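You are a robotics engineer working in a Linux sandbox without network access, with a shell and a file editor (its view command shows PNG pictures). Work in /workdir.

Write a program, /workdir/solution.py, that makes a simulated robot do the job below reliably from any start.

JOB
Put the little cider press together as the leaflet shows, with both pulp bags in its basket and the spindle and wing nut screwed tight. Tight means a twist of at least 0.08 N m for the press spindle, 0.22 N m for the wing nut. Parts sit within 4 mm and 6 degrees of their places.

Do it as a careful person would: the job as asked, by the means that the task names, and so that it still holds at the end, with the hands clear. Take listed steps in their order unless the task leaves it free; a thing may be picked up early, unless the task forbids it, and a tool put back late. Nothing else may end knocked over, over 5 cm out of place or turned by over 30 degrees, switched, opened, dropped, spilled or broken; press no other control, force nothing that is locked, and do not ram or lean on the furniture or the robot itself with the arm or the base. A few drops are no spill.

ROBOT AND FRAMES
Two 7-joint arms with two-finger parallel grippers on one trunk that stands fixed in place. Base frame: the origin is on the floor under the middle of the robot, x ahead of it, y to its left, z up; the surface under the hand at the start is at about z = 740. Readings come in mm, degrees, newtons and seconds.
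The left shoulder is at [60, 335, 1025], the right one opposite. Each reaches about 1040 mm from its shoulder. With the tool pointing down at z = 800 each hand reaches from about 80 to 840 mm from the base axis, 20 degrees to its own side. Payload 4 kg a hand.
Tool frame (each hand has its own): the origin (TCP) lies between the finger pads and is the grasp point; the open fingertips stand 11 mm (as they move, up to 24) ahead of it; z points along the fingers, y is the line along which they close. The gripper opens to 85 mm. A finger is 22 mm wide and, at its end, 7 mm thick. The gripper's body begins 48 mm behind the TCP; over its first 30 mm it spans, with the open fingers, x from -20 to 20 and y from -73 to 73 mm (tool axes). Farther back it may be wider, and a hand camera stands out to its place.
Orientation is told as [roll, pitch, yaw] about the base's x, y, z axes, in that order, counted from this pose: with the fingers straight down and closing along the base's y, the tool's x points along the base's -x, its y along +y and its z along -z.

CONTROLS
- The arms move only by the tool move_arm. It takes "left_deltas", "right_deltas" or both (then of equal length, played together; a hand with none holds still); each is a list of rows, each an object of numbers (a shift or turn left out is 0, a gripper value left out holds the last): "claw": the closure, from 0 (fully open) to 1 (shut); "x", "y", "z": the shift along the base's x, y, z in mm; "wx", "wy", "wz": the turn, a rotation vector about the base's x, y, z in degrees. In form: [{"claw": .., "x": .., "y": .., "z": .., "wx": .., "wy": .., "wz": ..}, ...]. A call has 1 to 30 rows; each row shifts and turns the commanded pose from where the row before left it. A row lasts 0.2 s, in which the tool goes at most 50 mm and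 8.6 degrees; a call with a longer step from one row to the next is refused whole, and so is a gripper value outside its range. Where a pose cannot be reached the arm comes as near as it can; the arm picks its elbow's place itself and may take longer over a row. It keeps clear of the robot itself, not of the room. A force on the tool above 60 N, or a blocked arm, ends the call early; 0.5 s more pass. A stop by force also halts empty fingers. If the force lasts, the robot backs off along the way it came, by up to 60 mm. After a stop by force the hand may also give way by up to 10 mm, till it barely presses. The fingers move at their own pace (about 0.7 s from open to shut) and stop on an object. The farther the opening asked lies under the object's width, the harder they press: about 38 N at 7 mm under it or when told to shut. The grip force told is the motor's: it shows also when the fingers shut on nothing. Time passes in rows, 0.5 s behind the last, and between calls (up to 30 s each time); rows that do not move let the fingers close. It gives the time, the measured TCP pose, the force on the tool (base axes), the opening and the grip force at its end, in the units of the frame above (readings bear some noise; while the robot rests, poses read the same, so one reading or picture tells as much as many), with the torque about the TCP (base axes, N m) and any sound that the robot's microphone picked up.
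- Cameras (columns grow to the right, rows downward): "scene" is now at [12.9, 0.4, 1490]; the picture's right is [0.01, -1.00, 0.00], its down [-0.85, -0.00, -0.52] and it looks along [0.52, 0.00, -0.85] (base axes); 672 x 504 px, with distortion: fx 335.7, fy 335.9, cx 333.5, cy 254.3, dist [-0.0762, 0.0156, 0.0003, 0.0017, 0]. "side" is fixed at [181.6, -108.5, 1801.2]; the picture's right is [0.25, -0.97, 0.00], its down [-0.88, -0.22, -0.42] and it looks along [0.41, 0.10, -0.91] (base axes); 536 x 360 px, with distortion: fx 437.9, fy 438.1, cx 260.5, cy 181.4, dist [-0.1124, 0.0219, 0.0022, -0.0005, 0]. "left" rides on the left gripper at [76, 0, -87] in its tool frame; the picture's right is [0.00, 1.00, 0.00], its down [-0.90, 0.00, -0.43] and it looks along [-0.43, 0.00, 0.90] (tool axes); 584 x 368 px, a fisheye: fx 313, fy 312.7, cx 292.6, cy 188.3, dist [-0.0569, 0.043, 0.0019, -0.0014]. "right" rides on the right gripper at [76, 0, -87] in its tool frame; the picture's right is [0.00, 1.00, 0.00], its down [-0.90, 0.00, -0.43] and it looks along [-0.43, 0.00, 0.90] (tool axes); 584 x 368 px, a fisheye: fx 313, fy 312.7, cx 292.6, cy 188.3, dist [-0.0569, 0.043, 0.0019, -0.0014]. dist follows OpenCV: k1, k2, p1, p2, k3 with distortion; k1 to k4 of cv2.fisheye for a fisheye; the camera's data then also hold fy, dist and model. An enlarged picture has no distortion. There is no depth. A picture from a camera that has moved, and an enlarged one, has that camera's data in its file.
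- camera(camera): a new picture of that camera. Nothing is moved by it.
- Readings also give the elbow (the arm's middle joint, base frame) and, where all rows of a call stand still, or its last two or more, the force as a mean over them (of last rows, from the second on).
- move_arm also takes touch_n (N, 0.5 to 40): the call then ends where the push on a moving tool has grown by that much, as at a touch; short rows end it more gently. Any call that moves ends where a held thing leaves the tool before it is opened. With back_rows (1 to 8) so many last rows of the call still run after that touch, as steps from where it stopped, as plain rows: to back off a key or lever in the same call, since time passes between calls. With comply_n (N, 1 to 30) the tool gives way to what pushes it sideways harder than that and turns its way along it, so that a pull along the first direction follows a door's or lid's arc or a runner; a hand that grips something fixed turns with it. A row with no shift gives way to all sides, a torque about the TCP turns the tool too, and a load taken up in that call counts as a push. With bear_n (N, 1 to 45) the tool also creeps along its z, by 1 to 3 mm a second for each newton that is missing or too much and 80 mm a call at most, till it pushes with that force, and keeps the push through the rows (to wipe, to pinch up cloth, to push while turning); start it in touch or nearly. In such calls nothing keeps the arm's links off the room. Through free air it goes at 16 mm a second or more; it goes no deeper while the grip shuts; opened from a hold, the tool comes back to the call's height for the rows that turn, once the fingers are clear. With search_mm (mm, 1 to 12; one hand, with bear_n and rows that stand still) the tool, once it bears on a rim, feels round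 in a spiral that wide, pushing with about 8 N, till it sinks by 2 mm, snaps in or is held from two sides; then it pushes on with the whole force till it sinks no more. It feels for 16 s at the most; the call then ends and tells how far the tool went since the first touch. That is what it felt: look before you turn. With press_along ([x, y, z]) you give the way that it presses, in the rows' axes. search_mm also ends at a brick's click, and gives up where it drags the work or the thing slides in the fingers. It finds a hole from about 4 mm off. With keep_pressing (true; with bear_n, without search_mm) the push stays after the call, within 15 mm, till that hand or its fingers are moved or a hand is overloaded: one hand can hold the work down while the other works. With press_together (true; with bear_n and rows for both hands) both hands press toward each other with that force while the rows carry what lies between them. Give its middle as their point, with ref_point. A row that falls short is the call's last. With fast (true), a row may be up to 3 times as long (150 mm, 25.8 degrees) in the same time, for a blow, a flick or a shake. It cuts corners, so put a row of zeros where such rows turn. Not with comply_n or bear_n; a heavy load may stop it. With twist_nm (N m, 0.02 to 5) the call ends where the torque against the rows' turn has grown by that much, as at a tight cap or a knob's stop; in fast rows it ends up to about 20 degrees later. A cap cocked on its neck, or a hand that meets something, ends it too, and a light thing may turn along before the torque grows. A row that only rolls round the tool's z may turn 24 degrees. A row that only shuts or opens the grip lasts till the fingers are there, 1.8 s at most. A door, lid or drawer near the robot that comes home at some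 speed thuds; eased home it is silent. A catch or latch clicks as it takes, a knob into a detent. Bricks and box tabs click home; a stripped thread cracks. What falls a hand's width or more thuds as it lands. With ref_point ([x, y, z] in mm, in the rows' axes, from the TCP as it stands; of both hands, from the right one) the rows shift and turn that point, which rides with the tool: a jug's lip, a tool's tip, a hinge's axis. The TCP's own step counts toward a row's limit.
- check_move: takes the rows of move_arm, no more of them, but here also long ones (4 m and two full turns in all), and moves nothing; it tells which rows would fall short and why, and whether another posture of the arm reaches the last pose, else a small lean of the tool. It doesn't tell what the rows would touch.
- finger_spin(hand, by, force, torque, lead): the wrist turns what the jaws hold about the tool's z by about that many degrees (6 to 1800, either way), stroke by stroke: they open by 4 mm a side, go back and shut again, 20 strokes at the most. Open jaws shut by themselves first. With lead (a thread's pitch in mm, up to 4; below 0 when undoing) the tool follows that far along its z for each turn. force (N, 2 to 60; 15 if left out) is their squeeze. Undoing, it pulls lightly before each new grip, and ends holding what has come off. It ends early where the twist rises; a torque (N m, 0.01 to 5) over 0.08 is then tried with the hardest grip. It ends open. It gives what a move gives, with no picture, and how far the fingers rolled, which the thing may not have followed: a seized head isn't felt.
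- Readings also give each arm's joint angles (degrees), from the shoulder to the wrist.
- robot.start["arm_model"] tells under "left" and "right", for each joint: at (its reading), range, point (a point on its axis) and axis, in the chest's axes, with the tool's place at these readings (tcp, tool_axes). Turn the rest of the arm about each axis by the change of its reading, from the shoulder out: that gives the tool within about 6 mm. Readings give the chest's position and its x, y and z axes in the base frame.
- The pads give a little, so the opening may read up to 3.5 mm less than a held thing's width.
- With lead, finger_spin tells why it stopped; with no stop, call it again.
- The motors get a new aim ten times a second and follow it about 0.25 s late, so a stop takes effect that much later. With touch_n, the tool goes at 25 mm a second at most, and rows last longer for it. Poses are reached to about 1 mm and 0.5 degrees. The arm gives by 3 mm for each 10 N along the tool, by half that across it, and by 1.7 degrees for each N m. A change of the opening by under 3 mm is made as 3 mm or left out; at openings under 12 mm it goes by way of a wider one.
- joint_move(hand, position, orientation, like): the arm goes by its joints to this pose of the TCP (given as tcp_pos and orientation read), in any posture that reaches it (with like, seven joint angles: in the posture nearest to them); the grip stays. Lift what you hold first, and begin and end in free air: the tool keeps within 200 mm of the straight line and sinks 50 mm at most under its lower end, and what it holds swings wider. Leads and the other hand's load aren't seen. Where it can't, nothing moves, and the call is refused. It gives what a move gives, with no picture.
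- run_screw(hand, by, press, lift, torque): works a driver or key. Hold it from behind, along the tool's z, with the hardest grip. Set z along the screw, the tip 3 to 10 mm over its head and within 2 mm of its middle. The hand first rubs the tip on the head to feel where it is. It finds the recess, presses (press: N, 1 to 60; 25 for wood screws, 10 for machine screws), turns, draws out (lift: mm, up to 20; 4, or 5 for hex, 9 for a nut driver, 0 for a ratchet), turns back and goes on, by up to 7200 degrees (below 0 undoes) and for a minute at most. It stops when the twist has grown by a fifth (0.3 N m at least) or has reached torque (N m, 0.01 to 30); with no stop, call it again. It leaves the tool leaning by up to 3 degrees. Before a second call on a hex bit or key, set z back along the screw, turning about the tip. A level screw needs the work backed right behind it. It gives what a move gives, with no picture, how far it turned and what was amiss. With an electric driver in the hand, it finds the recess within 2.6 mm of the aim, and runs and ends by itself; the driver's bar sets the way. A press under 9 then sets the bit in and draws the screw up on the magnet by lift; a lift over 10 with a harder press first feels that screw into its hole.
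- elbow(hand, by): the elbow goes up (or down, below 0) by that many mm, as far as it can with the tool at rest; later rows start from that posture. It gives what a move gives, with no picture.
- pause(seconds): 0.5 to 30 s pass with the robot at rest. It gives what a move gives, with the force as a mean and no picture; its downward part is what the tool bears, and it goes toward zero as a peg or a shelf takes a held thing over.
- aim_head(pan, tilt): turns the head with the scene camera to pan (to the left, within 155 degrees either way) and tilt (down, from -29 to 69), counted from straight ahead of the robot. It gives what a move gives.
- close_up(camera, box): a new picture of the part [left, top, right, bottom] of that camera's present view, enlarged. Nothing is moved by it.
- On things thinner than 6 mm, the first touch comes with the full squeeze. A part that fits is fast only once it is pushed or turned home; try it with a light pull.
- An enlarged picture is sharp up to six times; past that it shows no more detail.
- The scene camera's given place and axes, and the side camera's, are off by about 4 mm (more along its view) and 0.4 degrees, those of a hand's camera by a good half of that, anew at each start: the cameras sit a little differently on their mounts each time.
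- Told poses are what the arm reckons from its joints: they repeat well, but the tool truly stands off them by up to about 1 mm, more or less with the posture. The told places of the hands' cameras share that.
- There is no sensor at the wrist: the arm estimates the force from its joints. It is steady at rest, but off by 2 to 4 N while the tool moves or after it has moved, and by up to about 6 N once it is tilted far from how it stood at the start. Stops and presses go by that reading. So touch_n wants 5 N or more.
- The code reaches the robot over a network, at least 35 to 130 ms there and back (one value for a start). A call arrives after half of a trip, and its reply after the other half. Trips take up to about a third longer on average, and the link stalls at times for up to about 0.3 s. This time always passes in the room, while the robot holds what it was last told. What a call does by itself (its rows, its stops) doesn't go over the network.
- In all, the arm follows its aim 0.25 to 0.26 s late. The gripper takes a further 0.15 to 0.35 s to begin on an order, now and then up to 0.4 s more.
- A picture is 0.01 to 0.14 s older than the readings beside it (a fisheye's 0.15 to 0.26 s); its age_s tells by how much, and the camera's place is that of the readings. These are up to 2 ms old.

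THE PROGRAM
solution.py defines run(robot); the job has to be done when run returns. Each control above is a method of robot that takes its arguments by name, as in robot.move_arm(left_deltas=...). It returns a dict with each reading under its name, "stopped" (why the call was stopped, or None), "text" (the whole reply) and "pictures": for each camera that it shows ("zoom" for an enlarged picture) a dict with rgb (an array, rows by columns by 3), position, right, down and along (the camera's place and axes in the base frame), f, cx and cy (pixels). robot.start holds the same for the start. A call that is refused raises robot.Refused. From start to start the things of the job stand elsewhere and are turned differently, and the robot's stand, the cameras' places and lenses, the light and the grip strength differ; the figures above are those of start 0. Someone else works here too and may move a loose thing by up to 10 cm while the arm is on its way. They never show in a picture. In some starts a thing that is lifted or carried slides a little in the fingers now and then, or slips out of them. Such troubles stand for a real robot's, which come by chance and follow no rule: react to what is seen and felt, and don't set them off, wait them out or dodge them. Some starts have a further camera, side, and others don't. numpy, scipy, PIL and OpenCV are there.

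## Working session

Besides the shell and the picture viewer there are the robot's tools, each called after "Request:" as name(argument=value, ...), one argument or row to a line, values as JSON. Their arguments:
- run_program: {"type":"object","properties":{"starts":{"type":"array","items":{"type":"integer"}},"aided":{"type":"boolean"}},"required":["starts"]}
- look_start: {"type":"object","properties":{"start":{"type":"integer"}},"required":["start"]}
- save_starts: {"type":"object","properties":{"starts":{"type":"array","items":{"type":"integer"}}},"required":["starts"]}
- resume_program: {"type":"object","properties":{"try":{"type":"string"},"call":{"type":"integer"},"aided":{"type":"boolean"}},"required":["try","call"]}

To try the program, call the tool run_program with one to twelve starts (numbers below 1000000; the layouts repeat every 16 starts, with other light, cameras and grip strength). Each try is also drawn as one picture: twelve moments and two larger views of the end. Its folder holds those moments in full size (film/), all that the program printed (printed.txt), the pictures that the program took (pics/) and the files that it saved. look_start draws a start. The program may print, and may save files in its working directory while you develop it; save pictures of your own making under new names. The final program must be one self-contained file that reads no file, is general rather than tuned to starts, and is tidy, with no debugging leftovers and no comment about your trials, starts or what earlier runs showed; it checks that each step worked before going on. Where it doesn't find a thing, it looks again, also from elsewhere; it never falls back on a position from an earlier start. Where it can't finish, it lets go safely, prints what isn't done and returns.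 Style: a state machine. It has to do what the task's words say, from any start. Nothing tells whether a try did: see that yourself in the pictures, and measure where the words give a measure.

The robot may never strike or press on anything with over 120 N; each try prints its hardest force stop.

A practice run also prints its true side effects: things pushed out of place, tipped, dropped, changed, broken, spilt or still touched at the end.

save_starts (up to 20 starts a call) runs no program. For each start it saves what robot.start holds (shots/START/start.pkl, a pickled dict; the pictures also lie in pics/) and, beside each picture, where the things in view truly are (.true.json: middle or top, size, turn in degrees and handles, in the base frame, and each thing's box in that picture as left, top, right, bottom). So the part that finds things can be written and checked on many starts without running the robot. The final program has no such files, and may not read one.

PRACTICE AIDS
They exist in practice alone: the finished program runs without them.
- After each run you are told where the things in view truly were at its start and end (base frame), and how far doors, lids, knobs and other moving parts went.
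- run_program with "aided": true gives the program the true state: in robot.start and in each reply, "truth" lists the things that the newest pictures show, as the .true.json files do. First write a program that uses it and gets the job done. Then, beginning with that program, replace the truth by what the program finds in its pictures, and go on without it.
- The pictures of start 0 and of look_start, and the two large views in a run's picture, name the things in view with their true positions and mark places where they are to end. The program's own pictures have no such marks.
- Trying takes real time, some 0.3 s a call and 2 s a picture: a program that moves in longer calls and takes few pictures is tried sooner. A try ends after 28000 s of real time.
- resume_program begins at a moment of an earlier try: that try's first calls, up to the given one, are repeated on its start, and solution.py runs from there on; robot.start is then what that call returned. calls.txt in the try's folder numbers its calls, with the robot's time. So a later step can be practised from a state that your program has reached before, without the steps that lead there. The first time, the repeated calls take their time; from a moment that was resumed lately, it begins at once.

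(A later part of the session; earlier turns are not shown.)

```bash
cd /workdir; wc -l src/*.py; cat src/a_geom.py src/b_vision.py
```

```text
  251 src/a_geom.py
  215 src/b_vision.py
  191 src/c_parts.py
  247 src/d_arm.py
  219 src/e_search.py
  266 src/f_bench.py
  547 src/g_job.py
 1936 total
"""Puts the little cider press together as its leaflet shows.

Lengths are in mm, angles in degrees, forces in N. Places are in the robot's base frame.
"""
import copy
import enum
import functools
import itertools
from dataclasses import dataclass, replace

import cv2
import numpy as np
from scipy.spatial.transform import Rotation

# ---------------------------------------------------------------- geometry

UP = np.array([0.0, 0.0, 1.0])


def vec(*values):
    return np.array(values, float)


def norm(v):
    return float(np.linalg.norm(v))


def unit(v):
    v = np.asarray(v, float)
    return v / np.maximum(np.linalg.norm(v, axis=-1, keepdims=True), 1e-9)


def turn(rotation_vector):
    return Rotation.from_rotvec(rotation_vector, degrees=True).as_matrix()


def turn_vector(matrix):
    return Rotation.from_matrix(matrix).as_rotvec(degrees=True)


def turn_z(angle):
    c, s = np.cos(np.radians(angle)), np.sin(np.radians(angle))
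    return np.array([[c, -s, 0], [s, c, 0], [0, 0, 1]])


def heading(angle):
    return turn_z(angle)[:, 0]


def bearing(v):
    return float(np.degrees(np.arctan2(v[1], v[0])))


def wrap(angle, period=360):
    return (angle + period / 2) % period - period / 2


def angle_between(a, b):
    return float(np.degrees(np.arccos(np.clip(unit(a) @ unit(b), -1, 1))))


def flat(v):
    return vec(v[0], v[1], 0)


def swing(a, b):
    """The shortest rotation, as a vector, that takes direction a to direction b."""
    return unit(np.cross(a, b)) * angle_between(a, b)


def ramp(x, zero_at, one_at):
    return np.clip((x - zero_at) / (one_at - zero_at), 0, 1)


class Pose:
    """A rigid frame: origin p and axes R."""

    def __init__(self, p=(0, 0, 0), R=np.eye(3)):
        self.p, self.R = np.array(p, float), np.array(R, float)

    @staticmethod
    def at(x=0, y=0, z=0, yaw=0):
        return Pose((x, y, z), turn_z(yaw))

    def __mul__(self, other):
        return Pose(self(other.p), self.R @ other.R)

    def __call__(self, points):
        return np.asarray(points, float) @ self.R.T + self.p

    def inverse(self):
        return Pose(-self.p @ self.R, self.R.T)

    def shifted(self, by):
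        return Pose(self.p + by, self.R)

    def nudged(self, step):
        """Shifted by step[:3] and turned about its origin by step[3:], both in its own axes."""
        return self * Pose(step[:3], turn(step[3:]))

    def turned_about(self, point, rotation_vector):
        rotation = turn(rotation_vector)
        return Pose(point + rotation @ (self.p - point), rotation @ self.R)

    @property
    def yaw(self):
        return bearing(turn(swing(self.R[:, 2], UP)) @ self.R[:, 0])

    @property
    def tilt(self):
        return angle_between(self.R[:, 2], UP)


def rectangle(x0, x1, y0, y1):
    return np.array([[x0, y0], [x1, y0], [x1, y1], [x0, y1]], float)


def arc(radius, start, end, count):
    a = np.radians(np.linspace(start, end, count))
    return radius * np.c_[np.cos(a), np.sin(a)]


def circle(radius, count=48):
    return arc(radius, 0, 360, count + 1)[:-1]


def hull(points):
    """The convex outline of points, seen from above."""
    return cv2.convexHull(np.ascontiguousarray(points[:, :2], np.float32))[:, 0].astype(float)


def inset(outline, points):
    """How far the points lie inside a convex outline, seen from above."""
    normals = unit((np.roll(outline, -1, 0) - outline)[:, ::-1] * [1, -1])
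    return ((normals * outline).sum(1) - points[..., :2] @ normals.T).min(-1)


def turned(outline, angle):
    return outline @ turn_z(angle)[:2, :2].T


@dataclass(eq=False)
class Prism:
    """A convex outline drawn out from z0 to z1, with points a step apart on its edges, at most so many on one.

    A hole hides nothing, nor does a prism that is not solid; a mute one has no edges to look for. With creases the
    whole rim of the top counts. The contrast, if known, is the way in which the tones drop at its edges.
    """
    outline: np.ndarray
    z0: float
    z1: float
    step: float = 3.0
    most: int = 1000
    hole: bool = False
    solid: bool = True
    mute: bool = False
    foot: bool = True
    creases: bool = False
    contrast: tuple = (0, 0, 0)

    def __post_init__(self):
        self.outline = np.array(self.outline, float)
        self.solid, self.foot = self.solid and not self.hole, self.foot and not self.hole
        self.levels = np.linspace(self.z0, self.z1, 1 + min(round((self.z1 - self.z0) / self.step), self.most))[1:-1]
        sides = np.roll(self.outline, -1, 0) - self.outline
        lengths = np.linalg.norm(sides, axis=1).clip(None, self.most * self.step)
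        self.normals = unit(sides[:, ::-1] * [1, -1]) * (-1 if self.hole else 1)
        ends = np.cumsum(lengths)
        along = np.arange(self.step / 2, ends[-1], self.step)
        self.side = np.searchsorted(ends, along)
        share = 1 - (ends[self.side] - along) / lengths[self.side]
        self.rim = self.outline[self.side] + sides[self.side] * share[:, None]
        self.planes = np.vstack([np.c_[self.normals, np.zeros(len(sides)), (self.normals * self.outline).sum(1)],
                                 [0, 0, 1, self.z1], [0, 0, -1, -self.z0]])
        self.corners = np.vstack([np.c_[self.outline, np.full(len(sides), z)] for z in (self.z0, self.z1)])

    def placed(self, pose, **changes):
        """The prism, standing upright at a pose."""
        return replace(self, outline=turned(self.outline, pose.yaw) + pose.p[:2],
                       z0=self.z0 + pose.p[2], z1=self.z1 + pose.p[2], **changes)

    def contour(self, eye):
        """Rows of point, tangent, outward direction and contrast along the outline that the eye sees."""
        faces = ((eye[:2] - self.outline) * self.normals).sum(1) > 0
        rows = []
        for z, up in [(self.z1, 1)] + [(self.z0, -1)] * self.foot:
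            use = (faces[self.side] != (up * (eye[2] - z) > 0)) | (self.creases and up > 0)
            n, one = self.normals[self.side[use]], np.ones(use.sum())
            rows.append(np.c_[self.rim[use], z * one, -n[:, 1], n[:, 0], 0 * one, n, up * one])
        if self.foot:
            for i in np.flatnonzero(faces != np.roll(faces, 1)):
                rest = np.r_[UP, self.normals[i] + self.normals[i - 1], 0]
                rows += [np.r_[self.outline[i], z, rest] for z in self.levels]
        rows = np.vstack(rows)
        return np.c_[rows, np.tile(self.contrast, (len(rows), 1))]

    def hides(self, points, eye, margin=-0.4):
        depth = points @ self.planes[:, :3].T - self.planes[:, 3] - margin
        rate = (eye - points) @ self.planes[:, :3].T
        t = -depth / np.where(np.abs(rate) < 1e-9, 1e-9, rate)
        return np.where(rate < 0, t, 0).max(1).clip(0) < np.where(rate >= 0, t, 1).min(1).clip(None, 1)

    def distance(self, points):
        """Roughly how far the points lie outside."""
        depth = points @ self.planes[:, :3].T - self.planes[:, 3]
        return np.hypot(depth[:, :-2].max(1).clip(0), depth[:, -2:].max(1).clip(0))


def skin(prisms, step):
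    """Points on the surface of the prisms, about a step apart."""
    points = []
    for prism in prisms:
        rim = Prism(prism.outline, 0, 1, step).rim
        rim = np.vstack([rim, prism.outline]) if len(prism.outline) < 8 else rim
        low, high = prism.outline.min(0), prism.outline.max(0)
        cap = np.mgrid[low[0] + step:high[0]:step, low[1] + step:high[1]:step].reshape(2, -1).T
        cap = cap[prism.distance(np.c_[cap, np.full(len(cap), prism.z0)]) == 0]
        levels = np.linspace(prism.z0, prism.z1, 2 + int((prism.z1 - prism.z0) / step))
        points += [np.c_[rim, np.full(len(rim), z)] for z in levels]
        points += [np.c_[cap, np.full(len(cap), z)] for z in (prism.z0, prism.z1)]
    return np.vstack(points)


def around(point, radius, rise=0.0):
    """Points that span a drum about a point."""
    ring = np.c_[circle(radius, 8), np.zeros(8)] + point
    return np.vstack([ring, ring + UP * rise])


def margin_round(points, margin):
    """The points, each shifted by the margin along every axis and back."""
    return (points[:, None] + margin * np.vstack([np.eye(3), -np.eye(3)])).reshape(-1, 3)


def hidden(bodies, points, eye, margin=-0.4):
    """Which points lie behind one of the bodies, each a pair of prisms and pose."""
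    mask = np.zeros(len(points), bool)
    for prisms, pose in bodies:
        back = pose.inverse()
        local, local_eye = back(points), back(eye)
        for prism in prisms:
            if prism.solid:
                mask |= prism.hides(local, local_eye, margin)
    return mask


def contour(prisms, pose, eye):
    """The visible outline of a shape in its own frame: points, tangents, outward directions and contrasts."""
    local_eye = pose.inverse()(eye)
    rows = np.vstack([prism.contour(local_eye) for prism in prisms if not prism.mute])
    return np.hsplit(rows[~hidden([(prisms, Pose())], rows[:, :3], local_eye)], 4)

# ---------------------------------------------------------------- pictures

NO_MOUNT_ERROR = np.zeros(6)


class View:
    """A picture with its camera. The frame's axes are the picture's right, down and depth.

    Screens are bodies that hide what lies behind them. Twins are the same view with the hand elsewhere; an edge
    counts only if they show it too, as they do for a thing in the fingers.
    """

    def __init__(self, picture, mount=NO_MOUNT_ERROR, screens=()):
        axes = np.array([picture["right"], picture["down"], picture["along"]], float).T
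        self.told = Pose(picture["position"], Rotation.from_matrix(axes).as_matrix())
        self.frame = self.told.nudged(mount)
        self.focal = vec(picture["f"], picture.get("fy", picture["f"]))
        self.middle = vec(picture["cx"], picture["cy"])
        self.model, self.dist = picture.get("model"), picture.get("dist")
        self.rgb = np.asarray(picture["rgb"])
        self.size = vec(self.rgb.shape[1], self.rgb.shape[0])
        self.screens, self.twins = list(screens), []
        self.cache = {}

    @property
    def eye(self):
        return self.frame.p

    def project(self, points, frame=None):
        frame = frame or self.frame
        local = (np.asarray(points, float) - frame.p) @ frame.R
        xy = local[..., :2] / np.maximum(local[..., 2:], 1e-3)
        r = np.linalg.norm(xy, axis=-1, keepdims=True) + 1e-9
        if self.model == "fisheye":
            a = np.arctan(r)
            xy = xy / r * a * (1 + sum(k * a ** (2 * i + 2) for i, k in enumerate(self.dist)))
        elif self.model:
            k1, k2, p1, p2, k3 = self.dist
            x, y, r = xy[..., :1], xy[..., 1:], r.clip(0, 1.8)
            xy = xy * (1 + k1 * r ** 2 + k2 * r ** 4 + k3 * r ** 6) + np.concatenate(
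                [2 * p1 * x * y + p2 * (r * r + 2 * x * x), p1 * (r * r + 2 * y * y) + 2 * p2 * x * y], -1)
        return xy * self.focal + self.middle

    def on_level(self, pixels, z):
        """Where the rays of an enlarged picture's pixels meet the height z."""
        xy = (np.asarray(pixels, float) - self.middle) / self.focal
        rays = np.concatenate([xy, np.ones_like(xy[..., :1])], -1) @ self.frame.R.T
        return self.eye + rays * ((z - self.eye[2]) / rays[..., 2:])

    def pixels_per_mm(self, point):
        return self.focal[0] / max((point - self.eye) @ self.frame.R[:, 2], 1)

    def inside(self, pixels, margin=2):
        return ((pixels >= margin) & (pixels <= self.size - 1 - margin)).all(-1)

    def shows(self, points):
        return self.inside(self.project(points)) & ~hidden(self.screens, points, self.eye, 1.5)

    def tones(self):
        """Lightness, warmth and redness, on a scale that shade and exposure only shift."""
        if "tones" not in self.cache:
            smooth = cv2.GaussianBlur(self.rgb.astype(np.float32), (0, 0), 1.0)
            r, g, b = np.moveaxis(np.log(smooth + 12), 2, 0)
            self.cache["tones"] = np.dstack([0.4 * r + 0.45 * g + 0.15 * b, r - b, r - g])
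        return self.cache["tones"]

    def colours(self):
        """The three tones, counted from those of the grey table."""
        if "colours" not in self.cache:
            tones = self.tones()[::4, ::4].reshape(-1, 3)
            tones = tones[tones[:, 0] > np.percentile(tones[:, 0], 85) - 0.7]
            grey = tones[tones[:, 1] < np.percentile(tones[:, 1], 15) + 0.1]
            self.cache["colours"] = np.moveaxis(self.tones() - np.median(grey, 0), 2, 0)
        return self.cache["colours"]

    def clutter(self, spots, radius):
        """How sharp the edges are that the picture shows within a radius of each spot."""
        if "edges" not in self.cache:
            slopes = np.gradient(cv2.GaussianBlur(self.tones(), (0, 0), 1.5), axis=(0, 1))
            self.cache["edges"] = cv2.dilate(np.linalg.norm(np.dstack(slopes), axis=2), np.ones((11, 11)))
        disc = np.vstack([np.c_[circle(share * radius, 20), np.zeros(20)] for share in (0.2, 0.4, 0.6, 0.8, 1)])
        return sample(self.cache["edges"], self.project(spots[:, None] + disc)).max(1)

    def reduced(self, factor):
        """The same enlarged picture with fewer pixels."""
        view = copy.copy(self)
        view.rgb = cv2.resize(self.rgb, None, fx=factor, fy=factor, interpolation=cv2.INTER_AREA)
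        view.focal, view.middle = self.focal * factor, (self.middle + 0.5) * factor - 0.5
        view.size, view.cache = vec(*view.rgb.shape[1::-1]), {}
        return view

    def silhouette(self, prisms, pose, corner=(0, 0), size=None):
        """The pixels that a shape covers, in the whole picture or in a part of it."""
        mask = np.zeros(np.array(self.size if size is None else size, int)[::-1], np.uint8)
        for prism in prisms:
            pixels = (self.project(pose(prism.corners)) - corner).clip(-9000, 9000)
            cv2.fillConvexPoly(mask, cv2.convexHull(np.round(pixels * 8).astype(np.int32)), 1, shift=3)
        return mask


def sample(image, pixels):
    """The image's values at an array of pixels whose last axis holds column and row."""
    points = pixels.reshape(-1, 2).astype(np.float32)
    padded = np.zeros((-(-max(len(points), 1) // 1024) * 1024, 2), np.float32)
    padded[:len(points)] = points
    values = cv2.remap(image, padded.reshape(-1, 1024, 2), None, cv2.INTER_LINEAR, borderMode=cv2.BORDER_REPLICATE)
    return values.reshape(len(padded), -1)[:len(points)].reshape(pixels.shape[:-1] + image.shape[2:])


def edge_normals(view, pose, points, tangents, outward):
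    """The pixels of outline points and the directions out of the shape there."""
    pixels = view.project(pose(points))
    normals = unit((view.project(pose(points + tangents)) - pixels)[:, ::-1] * [1, -1])
    side = ((view.project(pose(points + 0.5 * outward)) - pixels) * normals).sum(1)
    return pixels, normals * np.where(side < 0, -1, 1)[:, None]


def edge_strength(slopes, contrasts):
    """How much the changes of tones on the way out of a shape look like its edge."""
    known = (-slopes * contrasts).sum(-1).clip(0)
    return np.where(contrasts.any(-1), known, np.linalg.norm(slopes * vec(1, 1.3, 1.3), axis=-1))


class Edges:
    """The edges that a view shows near the outline of a shape, within reach mm."""

    def __init__(self, view, prisms, pose, reach, floor=0.012):
        outline = contour(prisms, pose, view.eye)
        use = view.shows(pose(outline[0]))
        self.count = len(use)
        points, tangents, outward, contrasts = (column[use] for column in outline)
        self.view, self.in_view = view, len(points)
        self.scale = view.pixels_per_mm(pose(points.mean(0)) if len(points) else pose.p)
        pixels, normals = edge_normals(view, pose, points, tangents, outward)
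        span = max(reach * self.scale, 2.0)
        offsets = np.arange(-np.ceil(span) - 1, np.ceil(span) + 1.1, 0.5)
        lines = pixels[:, None] + normals[:, None] * offsets[:, None]
        beside = normals[:, None, ::-1] * [1, -1]
        profiles = [sum(sample(twin.tones(), lines + k * beside) for k in (-3, -1.5, 0, 1.5, 3)) / 5
                    for twin in [view, *view.twins]]
        strength = edge_strength(np.gradient(profiles, 0.5, axis=2), contrasts[:, None]).min(0)
        before, here, after = strength[:, :-2], strength[:, 1:-1], strength[:, 2:]
        peaks = (here >= before) & (here > after) & (here > floor)
        best = (peaks * np.sqrt(here) * np.exp(-0.7 * (offsets[1:-1] / span) ** 2)).argmax(1)
        rows = np.arange(len(points))
        a, b, c, found = before[rows, best], here[rows, best], after[rows, best], peaks[rows, best]
        shift = offsets[best + 1] + 0.25 * (a - c) / np.minimum(a - 2 * b + c, -1e-9)
        self.points, self.normals = points[found], normals[found]
        self.pixels = (pixels + normals * shift[:, None])[found]
        self.weights = np.sqrt(np.minimum(b[found] / (4 * floor), 1))

    def misses(self, pose, frame=None):
        """How far the shape's outline lies beside the edges, in mm."""
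        return ((self.view.project(pose(self.points), frame) - self.pixels) * self.normals).sum(1) / self.scale


def solve(misses, spreads, softness, start=None):
    """The step that makes the misses small, heeding little those far over the softness.

    A spread is how far that part of the step may well go.
    """
    spreads = np.asarray(spreads, float)
    free = np.diag(spreads)[spreads > 0]
    x = np.zeros(len(free)) if start is None else start[spreads > 0] / spreads[spreads > 0]
    for _ in range(2):
        here = misses(x @ free)
        slopes = np.array([misses(x @ free + 0.001 * way) - here for way in free]) / 0.001
        base = here - x @ slopes
        for _ in range(12):
            weighted = slopes / (softness ** 2 + (base + x @ slopes) ** 2)
            x = np.linalg.solve(weighted @ slopes.T + np.eye(len(x)), -weighted @ base)
    return x @ free


ON_LEVEL = (20, 20, 0, 0, 0, 20)


def fit(view, prisms, pose, spreads=ON_LEVEL, reaches=(5, 3, 1.5, 0.8), pivot=None, unseen=None, swell=0.0):
    """Lays a shape's outline on the edges in a view. Gives the pose and the share of the outline that is met.

    The spreads count in the pivot's frame, which is level and lies at the shape's origin unless given; swell is the
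    spread of the outline itself. What is out of sight is left out of the share, or counts as met by the part unseen.
    """
    pivot = pivot or Pose(pose.p)
    local, step = pivot.inverse() * pose, None
    for reach in reaches:
        edges = Edges(view, prisms, pose, reach)
        if len(edges.points) < 8:
            return pose, 0.0
        step = solve(lambda s: (edges.misses(pivot.nudged(s[:6]) * local) + s[6]) * edges.weights,
                     (*spreads, swell), reach / 3, step)
        pose = pivot.nudged(step[:6]) * local
    met = edges.weights @ (np.abs(edges.misses(pose) + step[6]) < max(0.7, 1.3 / edges.scale))
    if unseen is None:
        return pose, float(met / max(edges.in_view, 0.25 * edges.count))
    return pose, float((met + unseen * (edges.count - edges.in_view)) / edges.count)


def best(fits):
    return max(fits, key=lambda result: result[1])


def mosaic(tiles):
    """One picture from enlarged pictures that a resting camera took."""
    f = min(tile["f"] for tile in tiles)
    scaled = [cv2.resize(np.asarray(t["rgb"]), None, fx=f / t["f"], fy=f / t["f"], interpolation=cv2.INTER_AREA)
              for t in tiles]
    corners = np.array([np.round(0.5 - (vec(t["cx"], t["cy"]) + 0.5) * f / t["f"]) for t in tiles], int)
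    low = corners.min(0)
    width, height = (corners + [image.shape[1::-1] for image in scaled]).max(0) - low
    rgb = np.zeros((height, width, 3), np.uint8)
    for (x, y), image in zip(corners - low, scaled):
        rgb[y:y + image.shape[0], x:x + image.shape[1]] = image
    return dict(tiles[0], rgb=rgb, f=f, fy=f, cx=-low[0], cy=-low[1])
```

```bash
cd /workdir; cat src/c_parts.py src/d_arm.py
```

```text
# ---------------------------------------------------------------- the parts, each in its own frame with z = 0 at its foot

TOOL_DOWN = np.diag([-1.0, 1.0, -1.0])
SOCKET_RADIUS = 55.3
SOCKET_BEARINGS = [22.5 + 45 * k for k in range(8)]
PAN_FLOOR, PAN_TOP, HOOP_TOP, SPINDLE_TOP = 36.0, 54.0, 157.0, 204.5
SPINDLE_LENGTH = 182.0
BAG_FLAT, BAG_HEIGHT = -17.5, 104.0
ALL_ROUND = tuple(range(0, 360, 30))


def fingertip(opening):
    """How far the fingertips stand ahead of the TCP."""
    return float(np.interp(opening, [12, 25, 42, 64, 85], [24, 23.6, 22, 17.7, 11]))


@dataclass(frozen=True)
class Grip:
    """Where the fingertips meet a part, the hand's yaw there, and the part's width between the pads."""
    tip: tuple
    yaw: float
    width: float
    gap: float = 8.0

    @property
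    def opening(self):
        return self.width + 2 * self.gap

    @property
    def tool(self):
        """The tool in the part's frame."""
        return Pose(self.tip + UP * fingertip(self.width), turn_z(self.yaw) @ TOOL_DOWN)

    def centred(self, hold):
        """A part's pose in the tool's frame once the pads have turned and slid it into their middle."""
        tip, twist = hold(self.tip), wrap(bearing(hold.R[1]) - self.yaw - 90, 180)
        return hold.turned_about(tip, hold.R[:, 2] * twist).shifted(vec(0, -tip[1], 0))


def both_ways(tip, yaw, width, gap=8.0):
    return [Grip(tip, yaw + half_turn, width, gap) for half_turn in (0, 180)]


class Kind:
    """A sort of thing.

    shape is its outline and bulk the room it takes; paint tells how much a colour is like its own; it looks the
    same after a turn by period (0: it is round); grips serve to put it into the press, spare grips only to move it.
    """

    def __init__(self, name, shape, paint, period, bulk=None, grips=(), spare_grips=(), lift=15.0, rest=Pose()):
        self.name, self.shape, self.paint, self.period, self.rest = name, shape, paint, period, rest
        self.grips, self.spare_grips, self.lift = list(grips), list(spare_grips), lift
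        self.bulk = bulk or [prism for prism in shape if prism.solid]
        self.corners = np.vstack([prism.corners for prism in self.bulk])
        self.middle = (self.corners.min(0) + self.corners.max(0)) / 2
        self.radius = float(np.linalg.norm(self.corners - self.middle, axis=1).max())
        self.skin = skin(self.bulk, 7)

    @property
    def turns(self):
        return tuple(range(0, 360, self.period)) if self.period else ALL_ROUND


def red_paint(light, warm, red):
    return ramp(red - 0.5 * warm, 0.12, 0.28)


def wood_paint(light, warm, red):
    return ramp(warm, 0.2, 0.4) * ramp(red - 0.5 * warm, 0.08, 0.02)


def pale_paint(light, warm, red):
    return ramp(warm, 0.08, 0.2) * ramp(warm, 0.85, 0.65) * ramp(red - 0.5 * warm, 0.02, -0.03)


def walnut_paint(light, warm, red):
    return ramp(warm, 0.1, 0.22) * ramp(red - 0.5 * warm, -0.05, -0.01) * ramp(red - 0.5 * warm, 0.25, 0.15)


def brass_paint(light, warm, red):
    return ramp(warm, 0.35, 0.7) * ramp(red - 0.5 * warm, -0.02, -0.1)


def iron_paint(light, warm, red):
    return ramp(light, -0.35, -0.65) * ramp(warm, 0.3, 0.15)


SOCKETS = [Prism(turned(wall, angle), PAN_FLOOR, PAN_TOP, 2.5, foot=False, contrast=(1, 0, 0.5))
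           for angle in SOCKET_BEARINGS for wall in (
    rectangle(60.7, 64.0, -20.2, 20.2), rectangle(46.6, 49.9, -17.2, 17.2),
    rectangle(49.9, 60.7, 17.6, 20.2), rectangle(49.9, 60.7, -20.2, -17.6))]
RIM = [Prism(circle(94, 96), 28, 52, 4, solid=False, contrast=(0, 0, 1.3))]
SPOUT = Prism(rectangle(-17, 17, -118, -93), 30, 46, contrast=(0, 0, 1.3))
RACK_SLOTS = [Pose.at(x, y, 6) for x in (27.5, -27.5) for y in (-75, -25, 25, 75)]
IN_HOLDER = Pose.at(z=4)

PAN = Kind("pan", RIM + [SPOUT], red_paint, 360, bulk=[Prism(circle(94, 24), 24, PAN_TOP), SPOUT])
LEAFLET = Kind("leaflet", [Prism([[0, 0], [170, 0], [158, 278]], -215, 215, 6)], None, 360,
               rest=Pose(R=turn([90, 0, 0])))
RACK = Kind("rack", [Prism(rectangle(-50, 50, -105, 105), 0, 26, 4)], wood_paint, 180)
HOLDER = Kind("spindle holder", [Prism(rectangle(-22, 22, -22, 22), 0, 40)], wood_paint, 90)
STAVE = Kind("stave", [Prism(rectangle(-5, 5, -17, 17), 0, 115.5, 1, most=12),
                       Prism(rectangle(-3.4, 3.4, -15.4, 15.4), 115.5, 118, 0.7, foot=False, creases=True, most=10)],
             wood_paint, 180, bulk=[Prism(rectangle(-5, 5, -17, 17), 0, 118)], grips=both_ways((0, 0, 88), 90, 10, 7), lift=28)
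HOOP = Kind("hoop", [Prism(circle(67.5, 72), 0, 18.5, 4, solid=False, creases=True),
                     Prism(circle(53.5, 72), 15, 18.5, 4, hole=True, creases=True)],
            iron_paint, 0,
            bulk=[Prism(turned(np.vstack([arc(67.5, -10, 10, 3), arc(53.5, 10, -10, 2)]), angle), 0, 18.5)
                  for angle in range(0, 360, 20)],
            grips=[grip for angle in ALL_ROUND
                   for grip in both_ways((*(60.5 * heading(angle))[:2], 7.5), angle + 90, 13.5)])
SPINDLE = Kind("spindle", [Prism(circle(7, 24), 13.5, SPINDLE_LENGTH - 2, 2), Prism(circle(5, 24), 3, SPINDLE_LENGTH, 2)],
               None, 0, grips=[Grip((0, 0, SPINDLE_LENGTH - 32), angle, 14, 10) for angle in ALL_ROUND], lift=42)
HALF_MOON = np.vstack([arc(43.6, -69.6, 69.6, 13) - [26.5, 0], [[-17, 34.5], [-17, -34.5]]])
BAG_TOP = [Prism(HALF_MOON, 100.5, 101.7, 2, contrast=(1, 0, 0))]
BAG = Kind("pulp bag", [Prism(HALF_MOON, 4, 101.7)], pale_paint, 360,
           bulk=[Prism(np.vstack([arc(44.5, -70, 70, 9) - [26.8, 0], [[-17.7, 35], [-17.7, -35]]]), 0, BAG_HEIGHT)],
           grips=both_ways((-9, 0, 80), 0, 82, 1.6), spare_grips=both_ways((0, 0, 78), 90, 35, 12))
BOARD = Kind("board", [Prism(arc(47.6, -88.8, 88.8, 25), 0, 12), Prism(rectangle(15.5, 45.5, -6, 6), 12, 27, 2)],
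             pale_paint, 360, grips=both_ways((31, 0, 14), 0, 12))
BLOCK = Kind("block", [Prism(rectangle(-28, 28, -11, 11), 0, 24, 2)], walnut_paint, 180,
             grips=both_ways((0, 0, 9), 90, 56, 7), spare_grips=both_ways((0, 0, 6), 0, 22, 10))
WASHER = Kind("washer", [Prism(circle(28.5), 0, 8, 2.5, solid=False, creases=True),
                         Prism(circle(9.3, 24), 7, 8, 2, hole=True, creases=True)],
              None, 0, bulk=[Prism(circle(28.5, 16), 0, 8)], grips=[Grip((0, 0, 1.8), angle, 57) for angle in ALL_ROUND])
NUT = Kind("wing nut", [Prism(circle(16, 36), 0, 24, 2), Prism(circle(7.2, 24), 12, 24, 2, hole=True)] + [
    Prism(turned(rectangle(inner, outer, -4.2, 4.2), angle), low, high, 2) for angle in (0, 180)
    for inner, outer, low, high in ((15, 27, 4, 27), (27, 39, 8, 32), (39, 50, 14, 34.5))],
    brass_paint, 180, grips=both_ways((0, 0, 6), 0, 32, 9))


def stocked_rack(slots):
    """The rack as it looks with staves in these slots."""
    staves = [Prism(rectangle(-5, 5, -17, 17) + slot.p[:2], 26, 123) for slot in slots]
    return Kind("rack", RACK.shape + staves, wood_paint, 180 if len(slots) == len(RACK_SLOTS) else 360)


@dataclass(eq=False)
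class Seat:
    """A part's place in the pan's frame.

    The part waits at hover above it, which it nears from the side if aside is given, and is let go at release.
    """
    kind: Kind
    pose: Pose
    hover: float
    release: float = 0.0
    aside: tuple = (0, 0, 0)


def leaflet_steps():
    """The seats in the leaflet's order; those of one step may be filled in any order."""
    return [
        [Seat(STAVE, Pose.at(yaw=angle) * Pose.at(SOCKET_RADIUS, 0, PAN_FLOOR), 22) for angle in SOCKET_BEARINGS],
        [Seat(HOOP, Pose.at(z=HOOP_TOP - 18.5), 22, release=8)],
        [Seat(SPINDLE, Pose.at(z=SPINDLE_TOP - SPINDLE_LENGTH), 36, release=11)],
        [Seat(BAG, Pose.at(27 * s, 0, PAN_FLOOR, 90 - 90 * s), 126, release=42.5, aside=(16 * s, 0, 0)) for s in (1, -1)],
        [Seat(BOARD, Pose.at(0.6 * s, 0, 140, 90 - 90 * s), 22, aside=(16 * s, 0, 0)) for s in (1, -1)],
        [Seat(BLOCK, Pose.at(0, 21.5 * s, 152), 20, aside=(0, 16 * s, 0)) for s in (1, -1)],
        [Seat(WASHER, Pose.at(z=176), 33)],
        [Seat(NUT, Pose.at(z=184), 25, release=17)]]


class Thing:
    """A thing at its place. With a carrier (the rack, the holder, the pan or a hand) it moves as that does."""

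    def __init__(self, kind, pose, carrier=None):
        self.kind, self.seat = kind, None
        self.put(pose, carrier)

    def put(self, pose, carrier=None):
        self.carrier, self.local = carrier, carrier.pose.inverse() * pose if carrier else pose

    @property
    def pose(self):
        return self.carrier.pose * self.local if self.carrier else self.local

    @property
    def middle(self):
        return self.pose(self.kind.middle)

    @property
    def corners(self):
        return self.pose(self.kind.corners)

    @property
    def body(self):
        return self.kind.bulk, self.pose

# ---------------------------------------------------------------- the arms

CAMERA = Pose((75.6, 0, -86.5), np.array([[0, 1, 0], [-0.9027, 0, -0.4302], [-0.4302, 0, 0.9027]]).T)
WRIST_TO_TCP = 309.5
UPPER_ARM, FOREARM = 420.8, 314.4
LONGEST_REACH = 724.0
FULLY_OPEN = 85.0


class Trouble(Exception):
    """A step did not go as planned."""


class Lost(Trouble):
    """The held part has left the fingers."""


def finger_prisms(opening):
    """Fingers and palm in the tool's frame."""
    inner, tip = opening / 2, fingertip(opening)
    pieces = [(11, inner, inner + 8, tip - 20, tip), (11, inner, inner + 11, tip - 38, tip - 20),
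              (15, inner + 1, inner + 25, tip - 52, tip - 35), (19, 0.5 * inner + 6, 50 + 0.5 * inner, -80, tip - 52)]
    return [Prism(rectangle(-x, x, *sorted((s * y0, s * y1))), z0, z1, 10) for s in (1, -1)
            for x, y0, y1, z0, z1 in pieces] + [Prism(rectangle(-20, 20, -35, 35), -80, -48, 10)]


@functools.cache
def hand_skin(opening):
    """Points all over fingers, palm, camera and wrist, in the tool's frame."""
    hull = [Prism(rectangle(-62, 105, -24, 24), -115, -74), Prism(circle(45, 12), -300, -80),
            Prism(rectangle(0, 86, -47, 47), -166, -134)]
    return np.vstack([skin(finger_prisms(opening), 8), skin(hull, 13)])


class Stance:
    """A place of the tool: its TCP, its yaw counted through whole turns, and its lean as a level rotation vector."""

    def __init__(self, p, yaw, lean=(0, 0, 0)):
        self.p, self.yaw, self.lean = np.array(p, float), float(yaw), np.array(lean, float)

    @staticmethod
    def of(pose, near_yaw):
        lean = swing(-UP, pose.R[:, 2])
        yaw = bearing(turn(-lean) @ -pose.R[:, 0])
        return Stance(pose.p, near_yaw + wrap(yaw - near_yaw), lean)

    @property
    def pose(self):
        return Pose(self.p, turn(self.lean) @ turn_z(self.yaw) @ TOOL_DOWN)

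    def shifted(self, by):
        return Stance(self.p + by, self.yaw, self.lean)

    def at_height(self, z):
        return self.shifted(UP * (z - self.p[2]))

    def angle_to(self, other):
        return float(np.hypot(other.yaw - self.yaw, norm(other.lean - self.lean)))

    def toward(self, other, share):
        return Stance(self.p + (other.p - self.p) * share, self.yaw + (other.yaw - self.yaw) * share,
                      self.lean + (other.lean - self.lean) * share)

    def steps(self, other, length, angle):
        count = max(1, int(np.ceil(max(norm(other.p - self.p) / length, self.angle_to(other) / angle))))
        return [self.toward(other, (i + 1) / count) for i in range(count)]


def row_between(a, b):
    step = np.r_[b.p - a.p, turn_vector(b.pose.R @ a.pose.R.T)]
    return dict(zip(("x", "y", "z", "wx", "wy", "wz"), map(float, step)))


class Link:
    """The robot with its latest readings."""

    def __init__(self, robot):
        self.robot, self.readings = robot, dict(robot.start)

    def call(self, name, **arguments):
        try:
            reply = getattr(self.robot, name)(**arguments)
        except self.robot.Refused as refusal:
            raise Trouble(f"{name} was refused: {refusal}") from refusal
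        self.readings.update(reply)
        return reply

    def enlarge(self, camera, whole, pixels):
        """An enlarged picture that holds these pixels of the camera's whole present view."""
        low, high = pixels.min(0).clip(0, whole.size - 30), pixels.max(0).clip(30, whole.size)
        box = np.r_[np.floor(low), np.ceil(np.maximum(high, low + 30))]
        return self.call("close_up", camera=camera, box=[int(b) for b in box])["pictures"]["zoom"]


class Arm:
    def __init__(self, link, name):
        self.link, self.name, self.side = link, name, 1 if name == "left" else -1
        self.shoulder = vec(60, 335 * self.side, 1025)
        self.lens = link.robot.start["pictures"][name]
        self.mount = np.zeros(6)
        self.bias = np.zeros(3)
        self.load = self.grip = self.hold = None
        self.home = Stance((320, 450 * self.side, 1060), 60 * self.side)
        self.goal = self.stance

    def reading(self, name):
        return np.array(self.link.readings[f"{self.name}_{name}"], float)

    @property
    def opening(self):
        return float(self.reading("opening"))

    @property
    def pose(self):
        """The tool's measured pose, as the latest picture's camera data would tell it."""
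        axes = Rotation.from_euler("xyz", self.reading("orientation"), degrees=True).as_matrix()
        return Pose(self.reading("tcp_pos") + self.bias, axes @ TOOL_DOWN)

    @property
    def stance(self):
        pose = self.pose
        forearm = bearing(self.wrist(pose) - self.reading("elbow"))
        return Stance.of(pose, forearm + self.side * (180 - self.reading("joint angles")[6]))

    @staticmethod
    def wrist(pose):
        return pose.p - WRIST_TO_TCP * pose.R[:, 2]

    def roll(self, stance):
        """How far the hand is rolled from the stop of its last joint."""
        return self.side * (stance.yaw - bearing(self.wrist(stance.pose) - self.shoulder))

    def stance_for(self, pose):
        return Stance.of(pose, bearing(self.wrist(pose) - self.shoulder) + 175 * self.side)

    def stretch(self, stance):
        return norm(self.wrist(stance.pose) - self.shoulder)

    def spans(self, spot, spare=0.0):
        """Whether a spot on the table is near enough for the upright hand."""
        return norm(flat(spot - self.shoulder)) < 695 - spare

    def reaches(self, stance, spare=0.0):
        """Whether the arm gets there, with so many mm of stretch and degrees of roll to spare."""
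        pose = stance.pose
        span = self.wrist(pose) - self.shoulder
        length = norm(span)
        if not 260 < length < LONGEST_REACH - spare or not 8 + spare < self.roll(stance) < 338 - spare:
            return False
        bend = np.degrees(np.arccos((length ** 2 + FOREARM ** 2 - UPPER_ARM ** 2) / (2 * length * FOREARM)))
        forearm = turn(unit(np.cross(UP, span)) * bend) @ span
        return angle_between(forearm, pose.R[:, 2]) < 112

    def eased(self, stance, spare=1.0):
        """The stance, leaned toward the shoulder about the fingertips or the load's foot until it is within reach."""
        pivot = stance.pose(self.load.local.p if self.load else vec(0, 0, 22))
        for _ in range(4):
            excess = self.stretch(stance) - (LONGEST_REACH - spare)
            if excess < 0.2:
                break
            axis = unit(np.cross(UP, self.shoulder - pivot))
            angle = np.degrees(excess / norm(self.wrist(stance.pose) - pivot))
            stance = Stance.of(stance.pose.turned_about(pivot, axis * angle), stance.yaw)
        roll = self.roll(stance)
        return Stance(stance.p, stance.yaw + self.side * (np.clip(roll, 9, 337) - roll), stance.lean)

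    def outline(self, opening):
        """Points all over the hand and its load, in the tool's frame."""
        points = hand_skin(round(opening))
        return np.vstack([points, self.load.local(self.load.kind.skin)]) if self.load else points

    def play(self, rows, **options):
        """Sends rows. Gives whether they all ran."""
        for first in range(0, len(rows), 30):
            reply = self.link.call("move_arm", **{f"{self.name}_deltas": rows[first:first + 30]}, **options)
            if reply["stopped"] or options.get("bear_n"):
                self.goal = self.stance
            self.check_load()
            if reply["stopped"]:
                return False
        return True

    def check_load(self):
        if self.load and self.opening < self.grip.width - 4.5:
            raise Lost(f"the {self.load.kind.name} has left the fingers")

    def rows(self, path, pace):
        rows, here = [], self.goal
        for stance in path:
            for step in here.steps(stance, pace, 8.0):
                rows.append(row_between(here, step))
                here = step
        self.goal = here
        return rows

    def move(self, *path):
        """Goes through free air along the stances."""
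        measured = self.stance
        if norm(measured.p - self.goal.p) > 1.5 or measured.angle_to(self.goal) > 0.7:
            self.goal = measured
        if not self.play(self.rows(path, 40) + [{"x": 0.0}]):
            raise Trouble(f"the {self.name} arm was stopped: {self.link.readings['stopped']}")
        if norm(self.pose.p - self.goal.p) > 15 or self.stance.angle_to(self.goal) > 5:
            self.goal = self.stance
            raise Trouble(f"the {self.name} arm fell short")

    def settle(self, stance, within=0.4):
        """Goes to a nearby stance and takes out what the play in the joints leaves."""
        for _ in range(4):
            measured = self.stance
            off = norm(measured.p - stance.p)
            if off < within and measured.angle_to(stance) < 0.35:
                break
            self.goal = measured
            self.play(self.rows([measured.toward(stance, 1 if off > 1.5 else 0.65)], 15) + [{"x": 0.0}])
        self.goal = stance

    def feel(self, *path, force=8.0, pace=4.5):
        """Goes slowly along the stances. Gives whether it got there without a touch."""
        return self.play(self.rows(path, pace), touch_n=force)

    def bear(self, force, rows=3, **options):
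        self.play([{"x": 0.0}] * rows, bear_n=force, **options)

    @staticmethod
    def closure(opening):
        return float(np.interp(opening, [0, 12.4, 25.2, 42.4, 64.3, 85.2], [1, 0.85, 0.7, 0.5, 0.25, 0]))

    def set_opening(self, opening):
        self.play([{"claw": self.closure(opening)}])

    def look(self, points, screens=()):
        """An enlarged picture of the points from the hand's camera."""
        frame = self.pose * CAMERA
        whole = View(dict(self.lens, position=frame.p, right=frame.R[:, 0], down=frame.R[:, 1], along=frame.R[:, 2]))
        view = View(self.link.enlarge(self.name, whole, whole.project(points)), self.mount, screens)
        view.tool = view.told * CAMERA.inverse()
        view.screens.append((finger_prisms(self.opening), view.tool))
        shift = view.tool.p - self.pose.p
        self.bias, self.goal = self.bias + shift, self.goal.shifted(shift)
        return view

    def facing(self, point, distance, roll):
        """The stance in which the camera looks at a point."""
        stance = Stance((0, 0, 0), bearing(point - self.shoulder) + self.side * roll)
        return self.eased(stance.shifted(point - (stance.pose * CAMERA)(vec(0, 0, distance))))
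```

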